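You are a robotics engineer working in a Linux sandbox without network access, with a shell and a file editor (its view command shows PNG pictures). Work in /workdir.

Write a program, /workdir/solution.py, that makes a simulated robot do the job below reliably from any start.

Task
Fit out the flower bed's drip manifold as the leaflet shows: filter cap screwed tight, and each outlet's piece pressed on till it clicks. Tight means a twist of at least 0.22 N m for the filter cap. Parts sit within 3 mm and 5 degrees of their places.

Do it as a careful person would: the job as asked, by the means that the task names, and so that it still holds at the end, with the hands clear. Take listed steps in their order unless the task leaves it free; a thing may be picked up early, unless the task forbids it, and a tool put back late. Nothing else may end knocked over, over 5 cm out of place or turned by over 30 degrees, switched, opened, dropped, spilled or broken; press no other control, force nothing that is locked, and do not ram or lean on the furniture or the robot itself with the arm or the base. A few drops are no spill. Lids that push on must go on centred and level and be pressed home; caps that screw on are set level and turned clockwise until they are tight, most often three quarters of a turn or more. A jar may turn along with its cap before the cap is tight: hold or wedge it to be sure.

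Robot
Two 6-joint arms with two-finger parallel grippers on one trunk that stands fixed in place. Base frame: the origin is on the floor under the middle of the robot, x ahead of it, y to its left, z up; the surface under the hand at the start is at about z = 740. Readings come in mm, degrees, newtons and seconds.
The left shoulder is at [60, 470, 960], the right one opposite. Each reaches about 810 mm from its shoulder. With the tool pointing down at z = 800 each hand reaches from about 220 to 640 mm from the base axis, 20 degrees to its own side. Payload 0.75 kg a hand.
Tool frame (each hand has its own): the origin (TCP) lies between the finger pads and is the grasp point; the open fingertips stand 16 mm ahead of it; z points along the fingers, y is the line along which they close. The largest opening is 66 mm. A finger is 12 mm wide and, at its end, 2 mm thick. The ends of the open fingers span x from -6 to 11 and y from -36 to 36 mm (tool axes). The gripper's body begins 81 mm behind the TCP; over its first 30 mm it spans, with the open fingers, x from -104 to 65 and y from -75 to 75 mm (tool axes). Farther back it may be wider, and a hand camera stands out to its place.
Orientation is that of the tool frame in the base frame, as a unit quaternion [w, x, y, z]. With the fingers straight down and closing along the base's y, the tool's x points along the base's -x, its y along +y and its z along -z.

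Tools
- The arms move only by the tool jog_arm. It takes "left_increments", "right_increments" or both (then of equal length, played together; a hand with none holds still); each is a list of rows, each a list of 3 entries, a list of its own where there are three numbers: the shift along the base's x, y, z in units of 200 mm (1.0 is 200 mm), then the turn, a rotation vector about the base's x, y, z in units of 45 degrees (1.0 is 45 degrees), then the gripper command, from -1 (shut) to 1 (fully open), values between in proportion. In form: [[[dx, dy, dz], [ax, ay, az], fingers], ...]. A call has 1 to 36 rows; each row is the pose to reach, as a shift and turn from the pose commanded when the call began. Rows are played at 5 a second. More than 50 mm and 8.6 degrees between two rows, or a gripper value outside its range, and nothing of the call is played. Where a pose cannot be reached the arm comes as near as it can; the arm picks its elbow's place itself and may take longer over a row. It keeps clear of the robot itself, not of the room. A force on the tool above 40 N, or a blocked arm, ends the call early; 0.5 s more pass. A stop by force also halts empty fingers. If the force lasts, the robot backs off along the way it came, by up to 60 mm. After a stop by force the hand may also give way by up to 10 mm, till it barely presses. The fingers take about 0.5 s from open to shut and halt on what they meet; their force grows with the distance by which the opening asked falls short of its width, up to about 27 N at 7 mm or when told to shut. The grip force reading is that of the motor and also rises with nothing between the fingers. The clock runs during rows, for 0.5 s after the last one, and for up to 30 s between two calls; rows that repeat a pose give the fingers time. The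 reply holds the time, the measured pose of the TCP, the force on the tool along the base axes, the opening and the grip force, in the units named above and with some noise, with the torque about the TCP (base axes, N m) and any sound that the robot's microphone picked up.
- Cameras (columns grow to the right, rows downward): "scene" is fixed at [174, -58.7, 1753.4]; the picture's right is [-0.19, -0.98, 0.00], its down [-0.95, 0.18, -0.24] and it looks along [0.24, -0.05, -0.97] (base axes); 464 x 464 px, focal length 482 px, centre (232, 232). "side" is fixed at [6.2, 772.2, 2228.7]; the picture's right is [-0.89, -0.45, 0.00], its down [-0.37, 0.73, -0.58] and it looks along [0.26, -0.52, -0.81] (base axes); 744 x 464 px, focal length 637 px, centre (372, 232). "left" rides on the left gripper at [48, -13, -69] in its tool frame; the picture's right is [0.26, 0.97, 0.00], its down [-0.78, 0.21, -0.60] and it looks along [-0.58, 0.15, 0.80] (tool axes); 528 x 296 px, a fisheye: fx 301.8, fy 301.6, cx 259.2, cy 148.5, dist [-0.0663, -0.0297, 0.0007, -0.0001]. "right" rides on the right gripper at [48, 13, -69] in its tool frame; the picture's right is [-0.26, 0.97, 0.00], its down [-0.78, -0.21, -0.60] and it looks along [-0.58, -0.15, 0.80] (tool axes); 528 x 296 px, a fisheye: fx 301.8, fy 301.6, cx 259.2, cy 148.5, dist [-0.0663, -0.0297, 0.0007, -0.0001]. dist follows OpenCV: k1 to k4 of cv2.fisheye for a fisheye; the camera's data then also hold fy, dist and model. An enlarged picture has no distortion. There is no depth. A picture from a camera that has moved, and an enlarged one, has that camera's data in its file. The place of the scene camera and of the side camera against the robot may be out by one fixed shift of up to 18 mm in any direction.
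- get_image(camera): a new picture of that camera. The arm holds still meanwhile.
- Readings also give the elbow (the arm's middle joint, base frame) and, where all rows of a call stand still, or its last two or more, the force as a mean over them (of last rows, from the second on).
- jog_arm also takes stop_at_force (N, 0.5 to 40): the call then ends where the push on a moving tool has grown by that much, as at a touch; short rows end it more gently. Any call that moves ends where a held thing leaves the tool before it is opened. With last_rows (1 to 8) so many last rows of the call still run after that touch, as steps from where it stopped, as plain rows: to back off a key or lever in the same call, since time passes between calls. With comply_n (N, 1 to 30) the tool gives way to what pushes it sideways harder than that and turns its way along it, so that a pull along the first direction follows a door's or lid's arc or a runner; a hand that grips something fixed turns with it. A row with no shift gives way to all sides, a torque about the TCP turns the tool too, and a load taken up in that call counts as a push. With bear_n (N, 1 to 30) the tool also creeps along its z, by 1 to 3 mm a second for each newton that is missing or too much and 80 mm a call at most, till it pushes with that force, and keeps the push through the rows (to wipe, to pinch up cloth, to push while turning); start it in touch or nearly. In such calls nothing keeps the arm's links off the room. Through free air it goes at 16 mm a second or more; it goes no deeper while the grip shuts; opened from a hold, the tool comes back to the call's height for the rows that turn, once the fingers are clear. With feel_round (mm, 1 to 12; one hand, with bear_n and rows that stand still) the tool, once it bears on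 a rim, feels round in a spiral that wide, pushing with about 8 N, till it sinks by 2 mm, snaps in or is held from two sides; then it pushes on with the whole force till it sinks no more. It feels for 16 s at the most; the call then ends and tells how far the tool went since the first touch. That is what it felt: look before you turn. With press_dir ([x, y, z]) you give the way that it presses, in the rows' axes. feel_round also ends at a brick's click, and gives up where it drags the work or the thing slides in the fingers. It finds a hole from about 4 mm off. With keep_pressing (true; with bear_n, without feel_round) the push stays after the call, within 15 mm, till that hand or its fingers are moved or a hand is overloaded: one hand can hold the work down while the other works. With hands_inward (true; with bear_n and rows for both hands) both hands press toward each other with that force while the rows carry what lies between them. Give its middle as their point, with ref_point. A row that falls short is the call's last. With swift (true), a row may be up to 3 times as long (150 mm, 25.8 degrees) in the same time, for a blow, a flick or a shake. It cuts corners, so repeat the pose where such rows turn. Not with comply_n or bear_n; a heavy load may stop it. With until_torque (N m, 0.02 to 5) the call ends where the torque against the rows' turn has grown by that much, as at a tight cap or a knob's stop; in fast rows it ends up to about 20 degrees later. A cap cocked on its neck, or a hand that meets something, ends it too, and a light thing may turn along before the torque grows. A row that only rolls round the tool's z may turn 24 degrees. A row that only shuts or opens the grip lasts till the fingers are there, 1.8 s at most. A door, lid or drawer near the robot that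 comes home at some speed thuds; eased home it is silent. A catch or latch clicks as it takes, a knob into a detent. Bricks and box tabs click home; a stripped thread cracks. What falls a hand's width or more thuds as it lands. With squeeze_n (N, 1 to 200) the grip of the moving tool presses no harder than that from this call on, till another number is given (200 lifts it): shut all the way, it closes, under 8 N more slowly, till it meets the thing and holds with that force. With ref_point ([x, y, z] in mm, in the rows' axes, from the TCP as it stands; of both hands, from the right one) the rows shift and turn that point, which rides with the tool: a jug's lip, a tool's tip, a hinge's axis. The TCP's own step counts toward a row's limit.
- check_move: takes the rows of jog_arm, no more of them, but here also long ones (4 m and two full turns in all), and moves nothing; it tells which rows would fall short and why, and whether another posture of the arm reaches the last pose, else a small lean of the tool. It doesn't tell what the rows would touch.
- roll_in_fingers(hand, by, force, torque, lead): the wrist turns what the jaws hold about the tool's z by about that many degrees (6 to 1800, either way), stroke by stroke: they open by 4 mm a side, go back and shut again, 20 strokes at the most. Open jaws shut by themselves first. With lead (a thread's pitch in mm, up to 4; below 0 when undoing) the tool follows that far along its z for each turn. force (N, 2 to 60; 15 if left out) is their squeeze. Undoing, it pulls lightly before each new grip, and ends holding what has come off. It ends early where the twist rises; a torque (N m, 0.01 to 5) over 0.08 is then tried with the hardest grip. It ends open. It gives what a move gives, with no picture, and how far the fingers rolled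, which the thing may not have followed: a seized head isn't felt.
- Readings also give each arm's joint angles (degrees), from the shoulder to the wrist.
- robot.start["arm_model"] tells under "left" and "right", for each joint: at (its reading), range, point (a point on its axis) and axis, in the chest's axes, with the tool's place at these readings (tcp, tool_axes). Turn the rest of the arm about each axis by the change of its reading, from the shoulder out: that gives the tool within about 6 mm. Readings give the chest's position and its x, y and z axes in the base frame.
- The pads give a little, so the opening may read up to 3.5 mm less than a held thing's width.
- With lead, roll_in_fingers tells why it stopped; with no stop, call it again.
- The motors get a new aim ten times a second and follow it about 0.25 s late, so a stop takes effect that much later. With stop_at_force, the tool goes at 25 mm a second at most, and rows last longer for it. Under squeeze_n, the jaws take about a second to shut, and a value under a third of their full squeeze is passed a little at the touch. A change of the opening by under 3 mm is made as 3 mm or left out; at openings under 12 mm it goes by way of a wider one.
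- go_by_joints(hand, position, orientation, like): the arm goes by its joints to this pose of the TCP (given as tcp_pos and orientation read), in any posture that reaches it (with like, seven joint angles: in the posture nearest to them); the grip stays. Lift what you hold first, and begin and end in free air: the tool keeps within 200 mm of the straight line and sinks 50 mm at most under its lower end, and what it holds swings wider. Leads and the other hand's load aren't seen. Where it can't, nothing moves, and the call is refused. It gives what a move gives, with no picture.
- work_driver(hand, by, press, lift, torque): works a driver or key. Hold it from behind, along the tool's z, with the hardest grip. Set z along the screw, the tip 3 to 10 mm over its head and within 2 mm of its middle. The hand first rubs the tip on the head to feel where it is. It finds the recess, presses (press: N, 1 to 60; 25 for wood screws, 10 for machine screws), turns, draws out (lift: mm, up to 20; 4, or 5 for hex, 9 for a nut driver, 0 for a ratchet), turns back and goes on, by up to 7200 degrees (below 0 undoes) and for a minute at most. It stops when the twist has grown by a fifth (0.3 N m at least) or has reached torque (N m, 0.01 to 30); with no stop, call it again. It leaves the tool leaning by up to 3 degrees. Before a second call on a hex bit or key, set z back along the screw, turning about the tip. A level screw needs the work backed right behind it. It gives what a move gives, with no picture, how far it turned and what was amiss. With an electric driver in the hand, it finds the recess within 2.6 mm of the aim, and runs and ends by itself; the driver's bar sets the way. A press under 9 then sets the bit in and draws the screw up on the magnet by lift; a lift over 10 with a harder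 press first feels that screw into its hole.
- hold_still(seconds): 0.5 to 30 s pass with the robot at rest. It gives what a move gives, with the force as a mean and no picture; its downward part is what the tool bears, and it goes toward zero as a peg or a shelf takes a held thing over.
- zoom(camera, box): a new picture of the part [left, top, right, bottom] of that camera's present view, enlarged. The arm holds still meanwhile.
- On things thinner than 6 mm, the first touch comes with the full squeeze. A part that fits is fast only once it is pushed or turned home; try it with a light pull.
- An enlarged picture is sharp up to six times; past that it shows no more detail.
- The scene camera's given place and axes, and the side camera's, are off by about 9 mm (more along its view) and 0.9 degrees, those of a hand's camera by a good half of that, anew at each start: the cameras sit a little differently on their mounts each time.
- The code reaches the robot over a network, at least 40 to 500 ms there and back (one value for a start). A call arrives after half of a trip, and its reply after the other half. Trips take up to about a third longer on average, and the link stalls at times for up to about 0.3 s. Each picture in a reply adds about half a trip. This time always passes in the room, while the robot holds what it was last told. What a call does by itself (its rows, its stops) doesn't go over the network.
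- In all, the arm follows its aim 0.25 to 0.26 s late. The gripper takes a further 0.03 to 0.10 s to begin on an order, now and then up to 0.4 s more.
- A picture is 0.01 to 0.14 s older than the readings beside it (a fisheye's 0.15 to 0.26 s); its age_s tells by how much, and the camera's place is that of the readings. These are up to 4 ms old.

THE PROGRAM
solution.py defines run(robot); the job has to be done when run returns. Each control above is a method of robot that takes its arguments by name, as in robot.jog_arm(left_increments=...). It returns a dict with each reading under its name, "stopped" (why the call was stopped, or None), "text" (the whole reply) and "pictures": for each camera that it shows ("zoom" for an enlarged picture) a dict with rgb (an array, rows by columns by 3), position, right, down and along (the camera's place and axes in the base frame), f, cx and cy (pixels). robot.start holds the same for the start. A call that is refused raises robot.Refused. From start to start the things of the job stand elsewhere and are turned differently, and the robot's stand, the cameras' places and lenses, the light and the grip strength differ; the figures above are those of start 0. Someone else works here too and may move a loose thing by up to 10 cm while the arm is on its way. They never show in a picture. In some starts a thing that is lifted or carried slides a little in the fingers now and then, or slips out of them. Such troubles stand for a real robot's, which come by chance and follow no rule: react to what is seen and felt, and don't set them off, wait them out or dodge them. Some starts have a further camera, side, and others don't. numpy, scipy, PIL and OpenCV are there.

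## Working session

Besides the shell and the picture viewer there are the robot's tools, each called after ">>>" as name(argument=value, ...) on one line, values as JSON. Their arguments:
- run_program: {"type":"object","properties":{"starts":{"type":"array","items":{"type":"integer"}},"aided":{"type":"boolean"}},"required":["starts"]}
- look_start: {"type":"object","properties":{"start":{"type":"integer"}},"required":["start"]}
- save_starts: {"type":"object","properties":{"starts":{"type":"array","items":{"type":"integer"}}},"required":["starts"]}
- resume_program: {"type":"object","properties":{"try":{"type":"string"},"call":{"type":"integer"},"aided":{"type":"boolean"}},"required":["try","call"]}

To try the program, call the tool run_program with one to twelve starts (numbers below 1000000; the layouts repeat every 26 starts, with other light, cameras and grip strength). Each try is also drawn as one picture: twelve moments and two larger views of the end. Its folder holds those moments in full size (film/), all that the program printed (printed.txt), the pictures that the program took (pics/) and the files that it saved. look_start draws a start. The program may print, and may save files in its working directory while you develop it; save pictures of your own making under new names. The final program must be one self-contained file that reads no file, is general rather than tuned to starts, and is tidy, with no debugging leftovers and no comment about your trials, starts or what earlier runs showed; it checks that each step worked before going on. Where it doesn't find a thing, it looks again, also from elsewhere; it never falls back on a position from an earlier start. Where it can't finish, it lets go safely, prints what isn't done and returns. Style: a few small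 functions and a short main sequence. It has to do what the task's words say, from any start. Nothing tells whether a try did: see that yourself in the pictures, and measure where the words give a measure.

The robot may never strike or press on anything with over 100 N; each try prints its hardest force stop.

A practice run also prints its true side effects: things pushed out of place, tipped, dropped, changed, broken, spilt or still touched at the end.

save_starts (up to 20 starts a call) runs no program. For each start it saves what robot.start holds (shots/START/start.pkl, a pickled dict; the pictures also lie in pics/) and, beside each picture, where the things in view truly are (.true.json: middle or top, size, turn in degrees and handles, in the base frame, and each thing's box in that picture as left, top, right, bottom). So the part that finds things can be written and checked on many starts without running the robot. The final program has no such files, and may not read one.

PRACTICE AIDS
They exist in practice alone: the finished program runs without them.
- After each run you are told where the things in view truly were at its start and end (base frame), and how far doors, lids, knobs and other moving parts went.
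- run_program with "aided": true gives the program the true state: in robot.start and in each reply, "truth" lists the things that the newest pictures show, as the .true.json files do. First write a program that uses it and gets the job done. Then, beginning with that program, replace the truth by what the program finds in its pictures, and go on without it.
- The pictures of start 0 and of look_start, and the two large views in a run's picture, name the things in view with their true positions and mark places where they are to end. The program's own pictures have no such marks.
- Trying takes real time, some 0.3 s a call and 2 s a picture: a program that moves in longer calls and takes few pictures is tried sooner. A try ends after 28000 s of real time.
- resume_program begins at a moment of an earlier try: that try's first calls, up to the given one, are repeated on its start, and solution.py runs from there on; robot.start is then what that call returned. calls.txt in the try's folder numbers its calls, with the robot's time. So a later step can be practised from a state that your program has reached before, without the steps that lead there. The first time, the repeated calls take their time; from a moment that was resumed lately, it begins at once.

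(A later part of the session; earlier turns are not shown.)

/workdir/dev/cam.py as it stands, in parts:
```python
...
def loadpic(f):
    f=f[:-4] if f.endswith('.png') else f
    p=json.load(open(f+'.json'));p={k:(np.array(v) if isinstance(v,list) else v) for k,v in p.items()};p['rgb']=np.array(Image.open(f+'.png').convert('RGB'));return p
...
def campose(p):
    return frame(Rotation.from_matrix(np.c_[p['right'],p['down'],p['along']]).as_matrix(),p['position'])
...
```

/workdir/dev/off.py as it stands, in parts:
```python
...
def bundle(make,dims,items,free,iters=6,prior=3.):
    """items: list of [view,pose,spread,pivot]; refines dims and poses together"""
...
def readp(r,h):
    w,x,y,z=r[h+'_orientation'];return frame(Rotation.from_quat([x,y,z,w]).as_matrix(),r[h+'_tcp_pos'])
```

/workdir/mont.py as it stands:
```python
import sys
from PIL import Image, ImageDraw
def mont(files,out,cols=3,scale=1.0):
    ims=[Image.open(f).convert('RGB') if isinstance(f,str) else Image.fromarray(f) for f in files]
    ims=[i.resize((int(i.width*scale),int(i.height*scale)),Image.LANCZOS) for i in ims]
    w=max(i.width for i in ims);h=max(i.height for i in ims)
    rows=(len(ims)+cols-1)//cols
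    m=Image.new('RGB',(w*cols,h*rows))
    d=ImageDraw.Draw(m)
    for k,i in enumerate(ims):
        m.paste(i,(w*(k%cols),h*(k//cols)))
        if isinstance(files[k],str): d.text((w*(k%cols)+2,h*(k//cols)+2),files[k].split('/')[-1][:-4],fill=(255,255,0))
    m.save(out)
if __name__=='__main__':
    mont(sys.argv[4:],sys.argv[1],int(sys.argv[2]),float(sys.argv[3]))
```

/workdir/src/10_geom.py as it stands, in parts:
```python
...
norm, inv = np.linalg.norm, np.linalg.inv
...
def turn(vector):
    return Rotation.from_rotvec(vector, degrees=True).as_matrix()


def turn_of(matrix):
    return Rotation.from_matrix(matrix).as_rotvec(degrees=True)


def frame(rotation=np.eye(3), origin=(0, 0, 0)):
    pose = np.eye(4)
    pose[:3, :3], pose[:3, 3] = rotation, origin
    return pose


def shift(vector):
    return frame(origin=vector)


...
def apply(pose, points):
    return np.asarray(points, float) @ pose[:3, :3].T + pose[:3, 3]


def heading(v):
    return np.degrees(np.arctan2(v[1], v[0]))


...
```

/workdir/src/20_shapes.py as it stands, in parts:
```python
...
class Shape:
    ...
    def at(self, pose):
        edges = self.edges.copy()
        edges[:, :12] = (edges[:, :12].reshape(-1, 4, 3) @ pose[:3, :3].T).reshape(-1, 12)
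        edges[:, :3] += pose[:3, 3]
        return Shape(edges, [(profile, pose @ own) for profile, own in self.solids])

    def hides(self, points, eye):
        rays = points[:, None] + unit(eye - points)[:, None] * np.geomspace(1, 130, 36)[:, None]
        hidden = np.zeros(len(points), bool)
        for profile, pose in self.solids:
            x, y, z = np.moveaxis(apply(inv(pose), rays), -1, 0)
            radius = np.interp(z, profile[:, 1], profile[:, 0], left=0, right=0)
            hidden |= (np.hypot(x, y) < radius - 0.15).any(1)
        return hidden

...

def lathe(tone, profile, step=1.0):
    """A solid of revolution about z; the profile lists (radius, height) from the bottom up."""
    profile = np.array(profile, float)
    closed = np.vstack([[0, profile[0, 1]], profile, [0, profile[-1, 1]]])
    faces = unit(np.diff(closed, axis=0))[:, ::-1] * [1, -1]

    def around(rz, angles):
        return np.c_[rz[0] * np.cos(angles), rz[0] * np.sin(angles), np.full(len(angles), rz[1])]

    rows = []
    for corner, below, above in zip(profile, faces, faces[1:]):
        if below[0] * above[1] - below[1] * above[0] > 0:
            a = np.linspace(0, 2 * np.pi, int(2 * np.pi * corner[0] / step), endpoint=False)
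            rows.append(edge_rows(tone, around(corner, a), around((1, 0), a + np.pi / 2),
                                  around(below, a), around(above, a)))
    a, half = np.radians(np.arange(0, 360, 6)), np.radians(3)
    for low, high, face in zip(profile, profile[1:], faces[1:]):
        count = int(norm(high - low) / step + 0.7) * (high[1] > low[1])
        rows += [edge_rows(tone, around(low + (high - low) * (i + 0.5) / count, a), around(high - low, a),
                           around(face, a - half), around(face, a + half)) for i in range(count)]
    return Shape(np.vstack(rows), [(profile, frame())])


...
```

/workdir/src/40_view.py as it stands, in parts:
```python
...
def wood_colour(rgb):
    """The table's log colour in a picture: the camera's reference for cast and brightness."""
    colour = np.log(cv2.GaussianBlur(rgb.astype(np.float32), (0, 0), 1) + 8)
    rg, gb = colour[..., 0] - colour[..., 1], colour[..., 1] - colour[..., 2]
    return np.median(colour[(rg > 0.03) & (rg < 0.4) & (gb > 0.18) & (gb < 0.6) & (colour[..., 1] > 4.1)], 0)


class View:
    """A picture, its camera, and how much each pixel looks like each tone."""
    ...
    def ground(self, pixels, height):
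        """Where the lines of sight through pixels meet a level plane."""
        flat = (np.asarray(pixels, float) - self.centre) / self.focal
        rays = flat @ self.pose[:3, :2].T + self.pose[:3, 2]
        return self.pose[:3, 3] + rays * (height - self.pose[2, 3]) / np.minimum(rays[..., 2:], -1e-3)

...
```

View /workdir/v/a.png

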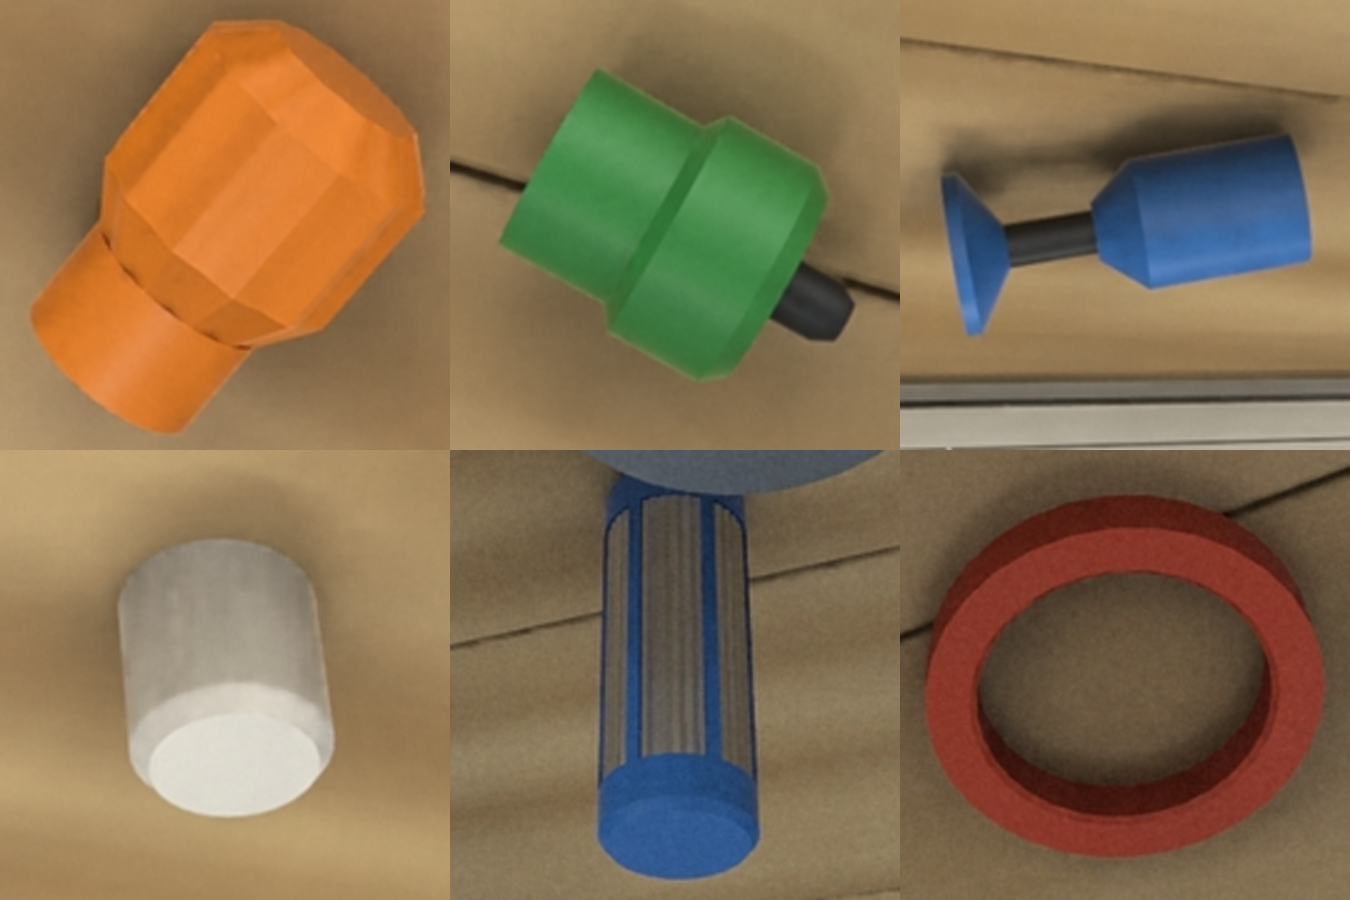

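```bash
cd /workdir
python3 - <<'E'
s=open('src/20_shapes.py').read()
s=s.replace("[(profile, pose @ own) for profile, own in self.solids]","[(profile, bore, pose @ own) for profile, bore, own in self.solids]")
s=s.replace("for profile, pose in self.solids:","for profile, bore, pose in self.solids:")
s=s.replace("hidden |= (np.hypot(x, y) < radius - 0.15).any(1)","hidden |= ((np.hypot(x, y) < radius - 0.15) & (np.hypot(x, y) >= 1.01 * bore)).any(1)")
s=s.replace("def lathe(tone, profile, step=1.0):","def lathe(tone, profile, step=1.0, bore=0):")
s=s.replace("""    rows = []
    for corner, below, above in zip(profile, faces, faces[1:]):
        if below[0] * above[1] - below[1] * above[0] > 0:""","""    rows = []
    rims = [((bore, profile[0, 1]), (-1, 0), (0, -1)), ((bore, profile[-1, 1]), (0, 1), (-1, 0))]
    for corner, below, above in [*zip(profile, faces, faces[1:]), *rims]:
        if below[0] * above[1] - below[1] * above[0] > 0:""")
s=s.replace("[(profile, frame())]","[(profile, bore, frame())]")
open('src/20_shapes.py','w').write(s)
E
cat > /tmp/p.py <<'E'
exec(open('/workdir/dev/off.py').read())
d='runs/004_start5/pics/';ims=[]
mounts=pickle.load(open('dev/mounts5.pkl','rb'));st=pickle.load(open('shots/5/start.pkl','rb'))
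def drip(t): return lambda d: lathe(t,[(d['r0'],0),(d['r0'],d['z1']),(11,d['z2']),(11,d['z3']),(d['r4'],d['z4'])],.4)+lathe('dark',[(d['rn'],d['z4']),(d['rn'],28),(2,d['L'])],.4)
J=[(drip('green'),dict(r0=9,z1=11,z2=12.5,z3=21,r4=8.5,z4=23,rn=3,L=30),[('007','right',(207,255))],11,15,90),
(lambda d:lathe('orange',[(d['r0'],0),(d['r0'],d['z1']),(d['R'],d['z2']),(d['R'],d['z3']),(d['r4'],34)],.4),dict(r0=9,z1=11,z2=16,z3=30,r4=8,R=12.5),[('003','right',(215,255))],12.5,17,90),
(lambda d:lathe('blue',[(d['r0'],0),(d['r0'],d['z1']),(d['r2'],d['z2'])],.4)+lathe('dark',[(d['rs'],d['z2']),(d['rs'],d['z3'])],.4)+lathe('blue',[(3,d['z3']),(11,d['z4']),(d['r5'],47)],.4),dict(r0=8.5,z1=21,r2=4.5,z2=28,rs=3,z3=40,z4=45,r5=10.5),[('014','right',(205,272)),('010','right',(313,440))],10,23.5,87),
(lambda d:lathe('white',[(9,0),(9,d['z1']),(d['r'],d['h'])],.4),dict(z1=16,r=7.5,h=18),[('014','right',(132,97)),('010','right',(225,310))],9,9,0),
(lambda d:lathe('red',[(24,0),(24,d['h'])],.8,d['b']),dict(b=17.5,h=8),[('028','left',(294,226))],4,4,0),
(lambda d:lathe('grey',[(23.5,0),(23.5,d['z']),(d['r'],45)],.8),dict(z=43,r=22),[('031','left',(307,258))],22.5,22.5,0),
]
for make,dims,vs,zc,mid,tilt in J:
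    items=[]
    for f,h,c in vs:
        p=loadpic(d+f+'_zoom');p0=st['pictures'][h];v=View(p,wood_colour(p0['rgb']),campose(p)@inv(campose(p0))@readp(st,h)@mounts[h]);g=v.ground(c,740+zc)
        rs=[fit(v,make(dims),frame(turn(a*Z)@turn(tilt*Y),g)@shift(-mid*Z),(2,2,3,2,2,10 if tilt else 0),shift(g)) for a in range(0,360 if tilt else 1,30)]
        r=max(rs,key=lambda r:r.share);items.append([v,r.pose,(2,2,2,1,1,1),shift(g)]);print(round(r.share,2),apply(r.pose,mid*Z),heading(r.pose[:3,2]))
    bundle(make,dims,items,list(dims),6,.7)
E
python3 /tmp/p.py
cat > src/50_kin.py <<'E'


# ---------------------------------------------------------------- arm kinematics
def about(axis, angles):
    return turn(np.multiply.outer(angles, axis))


class Chain:
    """Waist, shoulder, elbow and a three-axis wrist; every method takes stacks of poses or angles."""

    def __init__(self, model, chest):
        points = np.array(model["point"] + [model["tcp"]]) + chest
        self.shoulder, upper = points[1], points[3] - points[1]
        self.upper, self.fore, self.tool = norm(upper), norm(points[5] - points[3]), norm(points[7] - points[5])
        self.sense = np.sign(model["axis"][0][2]) ** np.array([1, 0, 0, 1, 0, 1])
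        ahead = about(Z, model["at"][0] * self.sense[0]) @ X
        self.crook = np.degrees(np.arctan2(upper @ ahead, upper[2])) - model["at"][1]
        self.limits = np.delete(model["range"], 2, 0).T

    def links(self, angles):
        """The elbow's place, the wrist's place and the forearm's axes."""
        q = (angles * self.sense).T
        elbow = self.shoulder + about(Z, q[0]) @ about(Y, q[1] + self.crook) @ Z * self.upper
        forearm = about(Z, q[0]) @ about(Y, q[1] + q[2])
        return elbow, elbow + forearm @ Z * self.fore, forearm

    def pose(self, angles):
        q, (_, wrist, forearm) = (angles * self.sense).T, self.links(angles)
        pose = np.zeros(wrist.shape[:-1] + (4, 4)) + np.eye(4)
        pose[..., :3, :3] = forearm @ about(Z, q[3]) @ about(Y, q[4]) @ about(Z, q[5])
        pose[..., :3, 3] = wrist + pose[..., :3, 2] * self.tool
        return pose

    def angles(self, pose):
        """The joint angles for a pose, elbow up and wrist bent down; NaN where it is out of reach."""
        x, y, z = (pose[..., :3, 3] - self.tool * pose[..., :3, 2] - self.shoulder).T
        cosine = (x * x + y * y + z * z - self.upper ** 2 - self.fore ** 2) / (2 * self.upper * self.fore)
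        bend = np.arccos(np.clip(cosine, -1, 1))
        lean = np.arctan2(np.hypot(x, y), z) - np.arctan2(np.sin(bend), self.upper / self.fore + np.cos(bend))
        waist, lean, bend = np.degrees([np.arctan2(y, x), lean, bend])
        w = np.swapaxes(about(Z, waist) @ about(Y, lean + bend), -1, -2) @ pose[..., :3, :3]
        wrist = np.degrees([np.arctan2(w[..., 1, 2], w[..., 0, 2]), np.arccos(np.clip(w[..., 2, 2], -1, 1)),
                            np.arctan2(w[..., 2, 1], -w[..., 2, 0])])
        angles = np.stack([waist, lean - self.crook, bend + self.crook, *wrist], -1) * self.sense
        return np.where((cosine < 1)[..., None], angles, np.nan)
E
cat src/10_geom.py src/50_kin.py > solution.py; cat >> solution.py <<'E'
import pickle
def run(robot):
    h='right';ch=Chain(robot.start['arm_model'][h],robot.start['chest position'])
    def read(r):
        w,x,y,z=r[h+'_orientation'];return frame(Rotation.from_quat([x,y,z,w]).as_matrix(),r[h+'_tcp_pos'])
    S={'cmd':read(robot.start)};rec=[]
    def play(qs,tag):
        Ts=ch.pose(np.array(qs));c=S['cmd']
        r=robot.jog_arm(right_increments=[[((T[:3,3]-c[:3,3])/200).tolist(),(turn_of(T[:3,:3]@c[:3,:3].T)/45).tolist(),1] for T in Ts])
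        S['cmd']=Ts[-1];rec.append((tag,r['time'],qs[-1],read(r),r[h+'_joint angles'],r.get(h+'_mean force',r[h+'_wrist_force'])));return ch.angles(read(r))
    def go(q,tag,n=None):
        q0=ch.angles(S['cmd']);n=n or int(abs(q-q0).sum()/5)+1
        return play(list(np.linspace(q0,q,n+1)[1:])+[q],tag)
    def hold(t):
        r=robot.hold_still(seconds=t);rec.append(('hold',r['time'],ch.angles(S['cmd']),read(r),r[h+'_joint angles'],r[h+'_wrist_force']))
    q=ch.angles(frame(turn(20*Z)@turn(130*Y),(480,-60,900)))
    go(q,'go',30)
    for s in (1,-1):
        go(q-s*4,'away');go(q,'back')
        for t in (1,2,6): hold(t)
        play([q]*10,'same')
    for s in (1,-1):
        for k in range(1,7): go(q+s*.3*k,'step')
        for k in range(5,-1,-1): go(q+s*.3*k,'step')
    for per in (1,2):
      for s in (1,-1):
        go(q-s*4,'away');go(q,'back')
        play([q+1.5*(1-k/(16//per))*(-1)**k*np.array([1,1,-1,1,1,1]) for k in range(16//per+1) for _ in range(per)],'dith%d'%per)
    pickle.dump(rec,open('rec.pkl','wb'))
E
```

```text
0.86 [ 476.69 -215.6   750.88] 75.7095852037298
{'r0': 8.99, 'z1': 10.67, 'z2': 12.38, 'z3': 21.45, 'r4': 9.19, 'z4': 23.67, 'rn': 3.04, 'L': 30.73} [0.97]
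0.92 [ 392.2  -117.55  750.88] 171.00646668863772
{'r0': 9.05, 'z1': 10.41, 'z2': 16.02, 'z3': 30.09, 'r4': 8.46, 'R': 12.41} [0.96]
0.78 [623.04 -67.7  751.79] -64.28184894070212
0.8 [622.32 -66.92 752.  ] -64.69644899188323
{'r0': 8.65, 'z1': 21.86, 'r2': 3.81, 'z2': 27.93, 'rs': 2.95, 'z3': 40.08, 'z4': 45.4, 'r5': 10.42} [0.82 0.84]
0.65 [ 545.57 -121.09  749.6 ] -173.5737936283134
0.62 [ 545.09 -120.48  749.78] -149.31749325097505
{'z1': 15.84, 'r': 7.53, 'h': 17.88} [0.65 0.63]
0.75 [373.39 301.11 742.99] 155.55258646849046
{'b': 18.02, 'h': 7.45} [0.92]
0.64 [506.96 432.11 760.87] 115.69952493910353
{'z': 42.17, 'r': 19.27} [0.89]
```

>>> run_program(starts=[5,13], aided=true)

```text
start 5: the program ran to its end; ended at 116 s after 49 calls; force stops 0; side effects: none; picture: runs/007_start5/film.png
truly, at the start (base frame, mm): drip manifold middle [491.0, 93.0, 781.0], turned -90.0 degrees; filter screen middle [576.0, 389.0, 771.0], turned 135.0 degrees; sealing ring middle [375.0, 295.0, 744.0], turned 129.0 degrees; filter cap middle [510.0, 419.0, 762.0], turned -100.0 degrees; dripper middle [581.0, 131.0, 751.0], turned 134.0 degrees; sprayer middle [622.0, -64.0, 750.0], turned 39.0 degrees; dripper middle [476.0, -216.0, 751.0], turned -104.0 degrees; bubbler middle [392.0, -118.0, 752.0], turned -8.0 degrees; dripper middle [401.0, 56.0, 751.0], turned 18.0 degrees; stopper middle [545.0, -119.0, 749.0], turned 128.0 degrees
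truly, at the end (base frame, mm): drip manifold middle [491.0, 93.0, 781.0], turned -90.0 degrees; filter screen middle [576.0, 389.0, 771.0], turned 135.0 degrees; sealing ring middle [375.0, 295.0, 744.0], turned 129.0 degrees; filter cap middle [510.0, 419.0, 762.0], turned -100.0 degrees; dripper middle [581.0, 131.0, 751.0], turned 134.0 degrees; sprayer middle [622.0, -64.0, 750.0], turned 39.0 degrees; dripper middle [476.0, -216.0, 751.0], turned -104.0 degrees; bubbler middle [392.0, -118.0, 752.0], turned -8.0 degrees; dripper middle [401.0, 56.0, 751.0], turned 18.0 degrees; stopper middle [545.0, -119.0, 749.0], turned 128.0 degrees; manifold leaflet middle [788.0, 20.0, 873.0], turned -82.0 degrees

start 13: the program ran to its end; ended at 95 s after 49 calls; force stops 0; side effects: none; picture: runs/007_start13/film.png
truly, at the start (base frame, mm): drip manifold middle [502.0, 212.0, 781.0], turned -86.0 degrees; filter screen middle [569.0, 580.0, 771.0], turned 157.0 degrees; sealing ring middle [380.0, 194.0, 744.0], turned -167.0 degrees; filter cap middle [390.0, 583.0, 762.0], turned 42.0 degrees; dripper middle [545.0, -104.0, 751.0], turned -17.0 degrees; sprayer middle [379.0, -229.0, 750.0], turned -167.0 degrees; dripper middle [617.0, 64.0, 751.0], turned -50.0 degrees; bubbler middle [416.0, -36.0, 752.0], turned -78.0 degrees; dripper middle [564.0, 10.0, 751.0], turned 1.0 degrees; stopper middle [569.0, -188.0, 749.0], turned 106.0 degrees
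truly, at the end (base frame, mm): drip manifold middle [502.0, 212.0, 781.0], turned -86.0 degrees; filter screen middle [569.0, 580.0, 771.0], turned 157.0 degrees; sealing ring middle [380.0, 194.0, 744.0], turned -167.0 degrees; filter cap middle [390.0, 583.0, 762.0], turned 42.0 degrees; dripper middle [545.0, -104.0, 751.0], turned -17.0 degrees; sprayer middle [379.0, -229.0, 750.0], turned -167.0 degrees; dripper middle [617.0, 64.0, 751.0], turned -50.0 degrees; bubbler middle [416.0, -36.0, 752.0], turned -78.0 degrees; dripper middle [564.0, 10.0, 751.0], turned 1.0 degrees; stopper middle [569.0, -188.0, 749.0], turned 106.0 degrees; manifold leaflet middle [791.0, 108.0, 873.0], turned -77.0 degrees
```

```bash
cd /workdir; ls -d --full-time -l runs/* | tail -2; cat > /tmp/q.py <<'E'
exec(open('/workdir/dev/off.py').read())
st=pickle.load(open('shots/5/start.pkl','rb'));ch=Chain(st['arm_model']['right'],st['chest position'])
R=[pickle.load(open(d+'/rec.pkl','rb')) for d in sorted(glob.glob('runs/*'))[-2:]]
q0=R[0][0][2];print(q0)
f=lambda v:' '.join('%4d'%round(x*100) for x in v)
for a,b in zip(*R):
    if a[0]=='away':continue
    print('%-5s %4.1f'%(a[0],(a[2]-q0)[0]),*['|'+f(ch.angles(r[3])-r[2])+' F %3d %3d %3d'%tuple(r[5]) for r in(a,b)])
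E
python3 /tmp/q.py
```

```text
drwxr-xr-x 4 agent agent 4096 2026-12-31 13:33:09.101086840 +0000 runs/007_start13
drwxr-xr-x 4 agent agent 4096 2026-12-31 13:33:17.093087133 +0000 runs/007_start5
[ 52.32  29.59  93.31 -65.34  26.79  84.91]
go     0.0 | -20  103   54   50 -100 -104 F   9  15  -5 | -13   90   51  111  -58 -147 F   9  14  -5
back   0.0 | -46 -125   84  -46 -145  -26 F   3   1   4 |  -9  -83  -16   60  -72 -130 F   2   0   3
hold   0.0 | -46 -125   92  -37 -149  -30 F   1   1   3 | -13  -89   38   60  -90  -97 F   1   2   3
hold   0.0 | -44 -117   96  -44 -146  -31 F   0  -1   3 |  -7  -76   41   31  -82  -66 F   0   0   2
hold   0.0 | -40 -109  116  -47 -136  -22 F  -1  -1   3 | -13  -74   52   67  -92  -93 F  -1  -1   2
same   0.0 | -41 -108  126  -63 -145  -14 F   0  -1   2 | -12  -70   54   78  -95  -99 F  -1  -2   2
back   0.0 | -26   79  183   -2 -130  -22 F  -1   0  -6 |   2   84  136   86  -65  -95 F   0   2  -7
hold   0.0 | -24   77  172   -1 -122  -27 F   0   0  -6 |  -3   79  131   68  -75  -84 F   0   3  -6
hold   0.0 | -24   70  163  -36 -121   10 F   0   2  -7 |  -4   70  118   80  -72  -91 F   2   4  -5
hold   0.0 | -24   52  142   -4 -121  -17 F   2   3  -4 |  -4   52  106   71  -75  -79 F   3   7  -4
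same   0.0 | -27   40  147  -15 -130   -9 F   2   4  -5 | -13   41  109   90  -93 -111 F   3   5  -4
step   0.3 | -35   15  107   -2 -130  -67 F   4   3  -3 | -41   10   98   -5 -119  -53 F   9   8  -2
step   0.6 | -50  -19   94  -42 -152   -9 F   5   5  -2 | -32  -20   81   37 -134  -70 F   7   7   0
step   0.9 | -50  -49   88   -7 -158  -55 F   4   2  -1 | -42  -50   70   34 -107  -71 F   1   0   0
step   1.2 | -52  -76   84   20 -136  -81 F   5   6   0 | -39  -80  114  -57 -142   22 F   2   0   0
step   1.5 | -63 -107   96  -24 -161  -44 F   4   4   0 | -39 -111  108  -67 -131   -8 F   3   2   2
step   1.8 | -50 -127   81  -18 -137  -38 F   0  -1   4 | -32 -136   92   34 -116  -73 F  -1  -3   2
step   1.5 | -34  -96  113   73 -111 -134 F  -4  -3   2 |  -5 -106  129   33  -88  -67 F  -2  -1   1
step   1.2 | -28  -65  138   62 -105 -110 F  -4  -4   0 |   8  -73  150   20  -66  -16 F  -6  -6   0
step   0.9 | -44  -41  165   48 -145  -89 F  -3  -4   0 |  -2  -43  164  -25  -76   24 F  -3   0   0
step   0.6 | -26   -8  139   67  -98 -110 F  -4  -5  -1 |   6  -14  157   11  -55   -8 F  -3  -2  -2
step   0.3 | -16   24  127   41  -72  -88 F  -2   0  -2 | -13   13  140   84  -84  -90 F  -3  -2  -4
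step   0.0 | -27   47  156   82 -111 -106 F  -3  -1  -6 | -18   41  122   92  -92 -114 F  -2  -1  -4
step  -0.3 | -13   72  179  -34 -110    3 F  -1   0  -5 |  -3   67   95  153  -61 -182 F  -2   0  -6
step  -0.6 | -19   97  131   93  -88 -122 F   0   0  -6 |   1   92  107   95  -60 -151 F   1   4  -4
step  -0.9 | -23   92  135   74  -93 -125 F  -2   0  -5 | -10   95  110   79  -75 -133 F   2   5  -7
step  -1.2 | -17  112  126   80  -83 -133 F  -1   0  -6 | -24   86  136  100 -113 -122 F   0   2  -6
step  -1.5 | -36  103  151   -2 -133  -57 F   0   1  -6 | -23   96  124   93 -110 -120 F   1   0  -6
step  -1.8 | -33  106  120   90 -115 -167 F   0   0  -7 | -30   96  137  101 -101 -141 F   0   2  -6
step  -1.5 | -40   69   97  -25 -128  -32 F   6   5  -4 | -57   62  100   53 -130 -117 F   4   3  -4
step  -1.2 | -49   41   71    9 -135  -54 F   8   7  -3 | -51   34   65    4 -147  -64 F   7   7  -2
step  -0.9 | -53   11   36  107 -142 -178 F   7   6  -2 | -51    0   70   50 -136  -85 F   7   6  -2
step  -0.6 | -46  -21   50   38 -126  -82 F   5   5   0 | -51  -35   68   62 -152 -120 F   4   4  -2
step  -0.3 | -53  -47   59   43 -145 -109 F   5   5   0 | -47  -60   56   52 -112 -131 F   2   0   0
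step   0.0 | -42  -74   52   32 -121  -67 F   3   2   0 | -59  -89   57   63 -139 -131 F   1   3   2
back   0.0 | -63 -140   66   77 -165 -147 F   2   1   3 | -65 -103   37   72 -144 -165 F   1   0   4
dith1  0.0 | -26  -46   89   80  -87 -124 F   0   0   0 | -26  -20   66  157 -104 -193 F  -1  -1  -1
back   0.0 | -21  104  132   58  -93 -116 F  -1   0  -7 |  -5   91  141   34  -75  -24 F   0   2  -6
dith1  0.0 | -25   49   88   75 -103  -97 F   2   3  -5 | -36   43   91   63  -98 -101 F   3   4  -4
back   0.0 | -36 -132   72   15 -130  -55 F   2   2   3 | -70 -112   88  -59 -198    3 F   1   0   4
dith2  0.0 | -43  -16  100   15 -106  -90 F   1   2  -1 | -32    7   95   30 -112  -98 F   0   1  -2
back   0.0 |  -7   95  127  110  -77 -132 F  -1  -1  -6 |  -9  113  112   49  -59  -90 F   0   1  -7
dith2  0.0 | -50  -17  104   25 -125  -72 F   1   1   0 | -28   25   29   60  -84 -107 F   4   6  -1
```

```bash
cd /workdir; cat >> /tmp/q.py <<'E'
print()
for a,b in zip(*R):
    if a[0]=='away':continue
    o=[]
    for r in(a,b):
        C=ch.pose(r[2]);o.append('|'+' '.join('%5.1f'%x for x in r[3][:3,3]-C[:3,3])+' r'+f(turn_of(r[3][:3,:3]@C[:3,:3].T))+' j'+f((np.delete(r[4],2)-r[2])[3:]))
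    print('%-5s %4.1f'%(a[0],(a[2]-q0)[0]),*o)
E
python3 /tmp/q.py | sed -n '46,72p'
```

```text
go     0.0 | -2.5  -1.4 -14.3 r-108  116   96 j  64  -89 -111 | -3.0  -2.2 -13.6 r-122  129   65 j 121  -50 -168
back   0.0 |  0.4  -0.8   8.0 r  81  -43  107 j -26 -159  -51 |  0.3   2.9   9.0 r  61  -47   97 j  51  -80 -128
hold   0.0 | -0.0  -1.0   7.4 r  80  -33  107 j -26 -149  -51 | -1.2   1.1   6.0 r  59   -6   86 j  71  -80 -108
hold   0.0 | -0.2  -1.2   6.4 r  64  -31  111 j -26 -149  -51 | -1.4   1.1   4.8 r  48   -8   81 j  71  -90 -108
hold   0.0 | -1.0  -2.1   4.2 r  40  -14  103 j -26 -139  -51 | -1.8   0.5   3.5 r  44   18   81 j  71  -90 -108
same   0.0 | -1.2  -2.2   3.7 r  35  -15  113 j -26 -139  -51 | -2.1   0.5   2.8 r  42   28   82 j  91  -90 -108
back   0.0 | -5.9  -5.9 -19.6 r-140  173   87 j  -6 -119  -11 | -6.6  -4.3 -18.2 r-156  175   65 j 101  -60 -118
hold   0.0 | -5.6  -5.5 -18.7 r-138  163   86 j  -6 -119  -21 | -6.0  -4.0 -17.2 r-143  162   71 j 101  -70 -108
hold   0.0 | -4.9  -5.0 -17.1 r-118  140   81 j  -6 -119  -21 | -5.5  -3.6 -15.6 r-126  154   65 j  91  -70 -108
hold   0.0 | -4.4  -4.0 -14.3 r -91  130   81 j -16 -129  -21 | -4.9  -2.8 -12.9 r -97  134   64 j  91  -80 -108
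same   0.0 | -4.2  -4.0 -13.2 r -78  121   85 j -16 -129  -21 | -4.6  -2.9 -12.1 r -91  134   79 j  91  -80 -108
step   0.3 | -2.3  -2.8  -8.2 r -61   75  108 j   4 -139  -81 | -1.4  -3.1  -7.1 r -49   66   86 j   1 -110  -68
step   0.6 | -0.4  -2.1  -3.4 r  12   38   94 j   4 -149  -51 | -1.9  -1.1  -3.4 r   8   64   93 j  31 -130  -68
step   0.9 | -0.4  -1.6  -0.4 r  30   29  107 j  14 -149  -81 | -0.3  -1.9   0.3 r  22   33   65 j  51 -110  -88
step   1.2 |  0.1  -2.0   2.2 r  37   19   91 j  24 -139  -91 | -1.1  -1.9   1.6 r  53   11   85 j -39 -140    2
step   1.5 |  1.0  -2.0   5.1 r  74   -7   98 j  -6 -169  -61 | -0.3  -1.6   5.1 r  52  -26  101 j -39 -120  -38
step   1.8 |  0.9  -0.9   7.8 r  95  -25   86 j  -6 -129  -51 | -1.0  -0.8   7.4 r  80   -1   81 j  51 -120  -98
step   1.5 | -2.3  -2.7   1.7 r   4   44   96 j  84  -99 -141 | -4.1  -1.9   2.0 r  10   34   85 j  71  -90 -108
step   1.2 | -3.6  -3.9  -2.9 r -35   74   88 j  84 -109 -131 | -5.7  -3.0  -2.4 r -20   66   56 j  31  -60  -28
step   0.9 | -3.8  -5.1  -6.7 r -41  106   95 j  44 -129  -81 | -5.3  -4.1  -5.8 r -43   74   52 j -29  -80   12
step   0.6 | -4.2  -4.5  -8.8 r -84  110   82 j  94 -109 -141 | -6.0  -4.3  -8.8 r -79  101   46 j  11  -60  -18
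step   0.3 | -4.2  -4.4 -11.0 r-114  107   73 j  54  -89 -101 | -5.3  -4.3 -11.2 r -89  137   62 j 111  -80 -118
step   0.0 | -5.3  -5.3 -15.6 r-123  166   80 j 104  -99 -131 | -4.7  -3.8 -13.0 r-103  143   75 j 111  -90 -138
step  -0.3 | -6.1  -5.1 -18.5 r-143  149   88 j   4  -99  -41 | -5.4  -2.9 -14.8 r-140  160   78 j 171  -60 -198
step  -0.6 | -5.2  -4.6 -19.5 r-162  181   76 j  94  -99 -131 | -5.5  -3.1 -17.4 r-177  152   92 j  81  -60 -138
step  -0.9 | -4.8  -4.7 -19.1 r-171  168   88 j  84  -89 -141 | -4.8  -3.4 -17.9 r-168  153   89 j  91  -80 -148
step  -1.2 | -4.8  -4.3 -20.7 r-188  175   88 j  84  -89 -141 | -5.0  -3.9 -18.9 r-138  184   87 j 101 -100 -128
```

```bash
cd /workdir
cat >> dev/off.py <<'E'
def truth(s):
    th={}
    for f in sorted(glob.glob(f'/workdir/shots/{s%26}/pics/*.true.json')):
        for t in json.load(open(f))['things']: th[(t['name'],tuple(t['centre']))]=t
    return list(th.values())
def truthM(s):
    t=[t for t in truth(s) if t['name']=='drip manifold'][0];return frame(turn(t['yaw']*Z),(*t['centre'][:2],740))
E
cat > /tmp/q.py <<'E'
exec(open('/workdir/dev/off.py').read())
st=pickle.load(open('shots/5/start.pkl','rb'));C=[Chain(st['arm_model'][h],st['chest position']) for h in('left','right')]
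def need(p,m):
    o=[]
    for c in C:
        az=heading(p-c.shoulder)
        for t in range(0,80):
            q=c.angles(frame(turn(az*Z)@turn((180-t)*Y),p))
            if q[1]<70-m and q[2]>25:break
        o.append(t)
    return '%s%2d'%('LR'[np.argmin(o)],min(o))
for s in range(26):
    M=truthM(s);print(s,'cap',need(apply(M,(-108,0,108)),2),'ring',need(apply(M,(-108,0,78)),2),'out',*[need(apply(M,(-50+36*i,0,84)),9) for i in range(6)],'pick',*[t['name'].split()[-1][:4]+need(np.array(t['centre'])+8*Z,2) for t in truth(s) if 'mani' not in t['name'] and int(need(np.array(t['centre'])+8*Z,2)[1:])>20])
E
python3 /tmp/q.py
```

```text
0 cap L 5 ring L 4 out R 4 R 0 R 0 R 0 R 0 R 0 pick
1 cap L 0 ring L 0 out L 0 L 8 L18 R25 R22 R20 pick
2 cap L 0 ring L 0 out L 0 L 0 L 0 L 0 L 0 L 0 pick
3 cap L 0 ring L 0 out L 0 L 0 L 0 L 0 L 0 L 0 pick bubbL38
4 cap L 0 ring L 0 out L 6 L14 L22 R15 R 8 R 2 pick dripR24 stopR45
5 cap L 0 ring L 0 out L 0 L 0 L 0 L 7 R14 R 7 pick spraR33
6 cap R21 ring R20 out R21 L17 L 7 L 0 L 0 L 0 pick
7 cap R 0 ring R 0 out R 0 R 0 R 0 R 0 R 0 L 0 pick dripR22
8 cap R 0 ring R 0 out R 0 R 0 R 0 R 0 R 0 L 0 pick stopR22
9 cap L 0 ring L 0 out L 9 R16 R 8 R 2 R 0 R 0 pick
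10 cap L10 ring L 9 out L 4 L 0 L 0 L 0 L 0 L 0 pick
11 cap L 0 ring L 0 out L 4 L11 R10 R 2 R 0 R 0 pick
12 cap R 0 ring R 0 out R 0 R 0 L 0 L 0 L 0 L 0 pick capL25 dripR32
13 cap L 0 ring L 0 out L 0 L 0 L 0 L 0 L 0 L 2 pick dripL31 dripL28
14 cap L 0 ring L 0 out R 0 R 0 R 1 R 8 R15 R23 pick
15 cap L 0 ring L 0 out R 0 R 0 R 6 R14 R22 R32 pick
16 cap L 0 ring L 0 out L 3 R10 R 2 R 0 R 0 R 0 pick stopL26
17 cap R 4 ring R 3 out R14 L18 L 9 L 0 L 0 L 0 pick
18 cap L 0 ring L 0 out L 0 L 0 L 1 L 9 L18 L28 pick
19 cap L 0 ring L 0 out R 1 R 8 R15 R23 R33 R45 pick stopR23
20 cap L 0 ring L 0 out R 0 R 0 R 0 R 0 R 0 R 0 pick
21 cap R 0 ring R 0 out R 0 R 0 R 0 R 4 R12 L18 pick dripR30
22 cap L 0 ring L 0 out L 0 L 2 L 9 L16 L25 L34 pick
23 cap L 0 ring L 0 out L 0 L 0 L 6 L14 R20 R13 pick
24 cap L 0 ring L 0 out L 0 L 0 L 5 L13 L20 L29 pick
25 cap L12 ring L11 out R25 R17 R10 R 4 R 0 R 0 pick capR47
```

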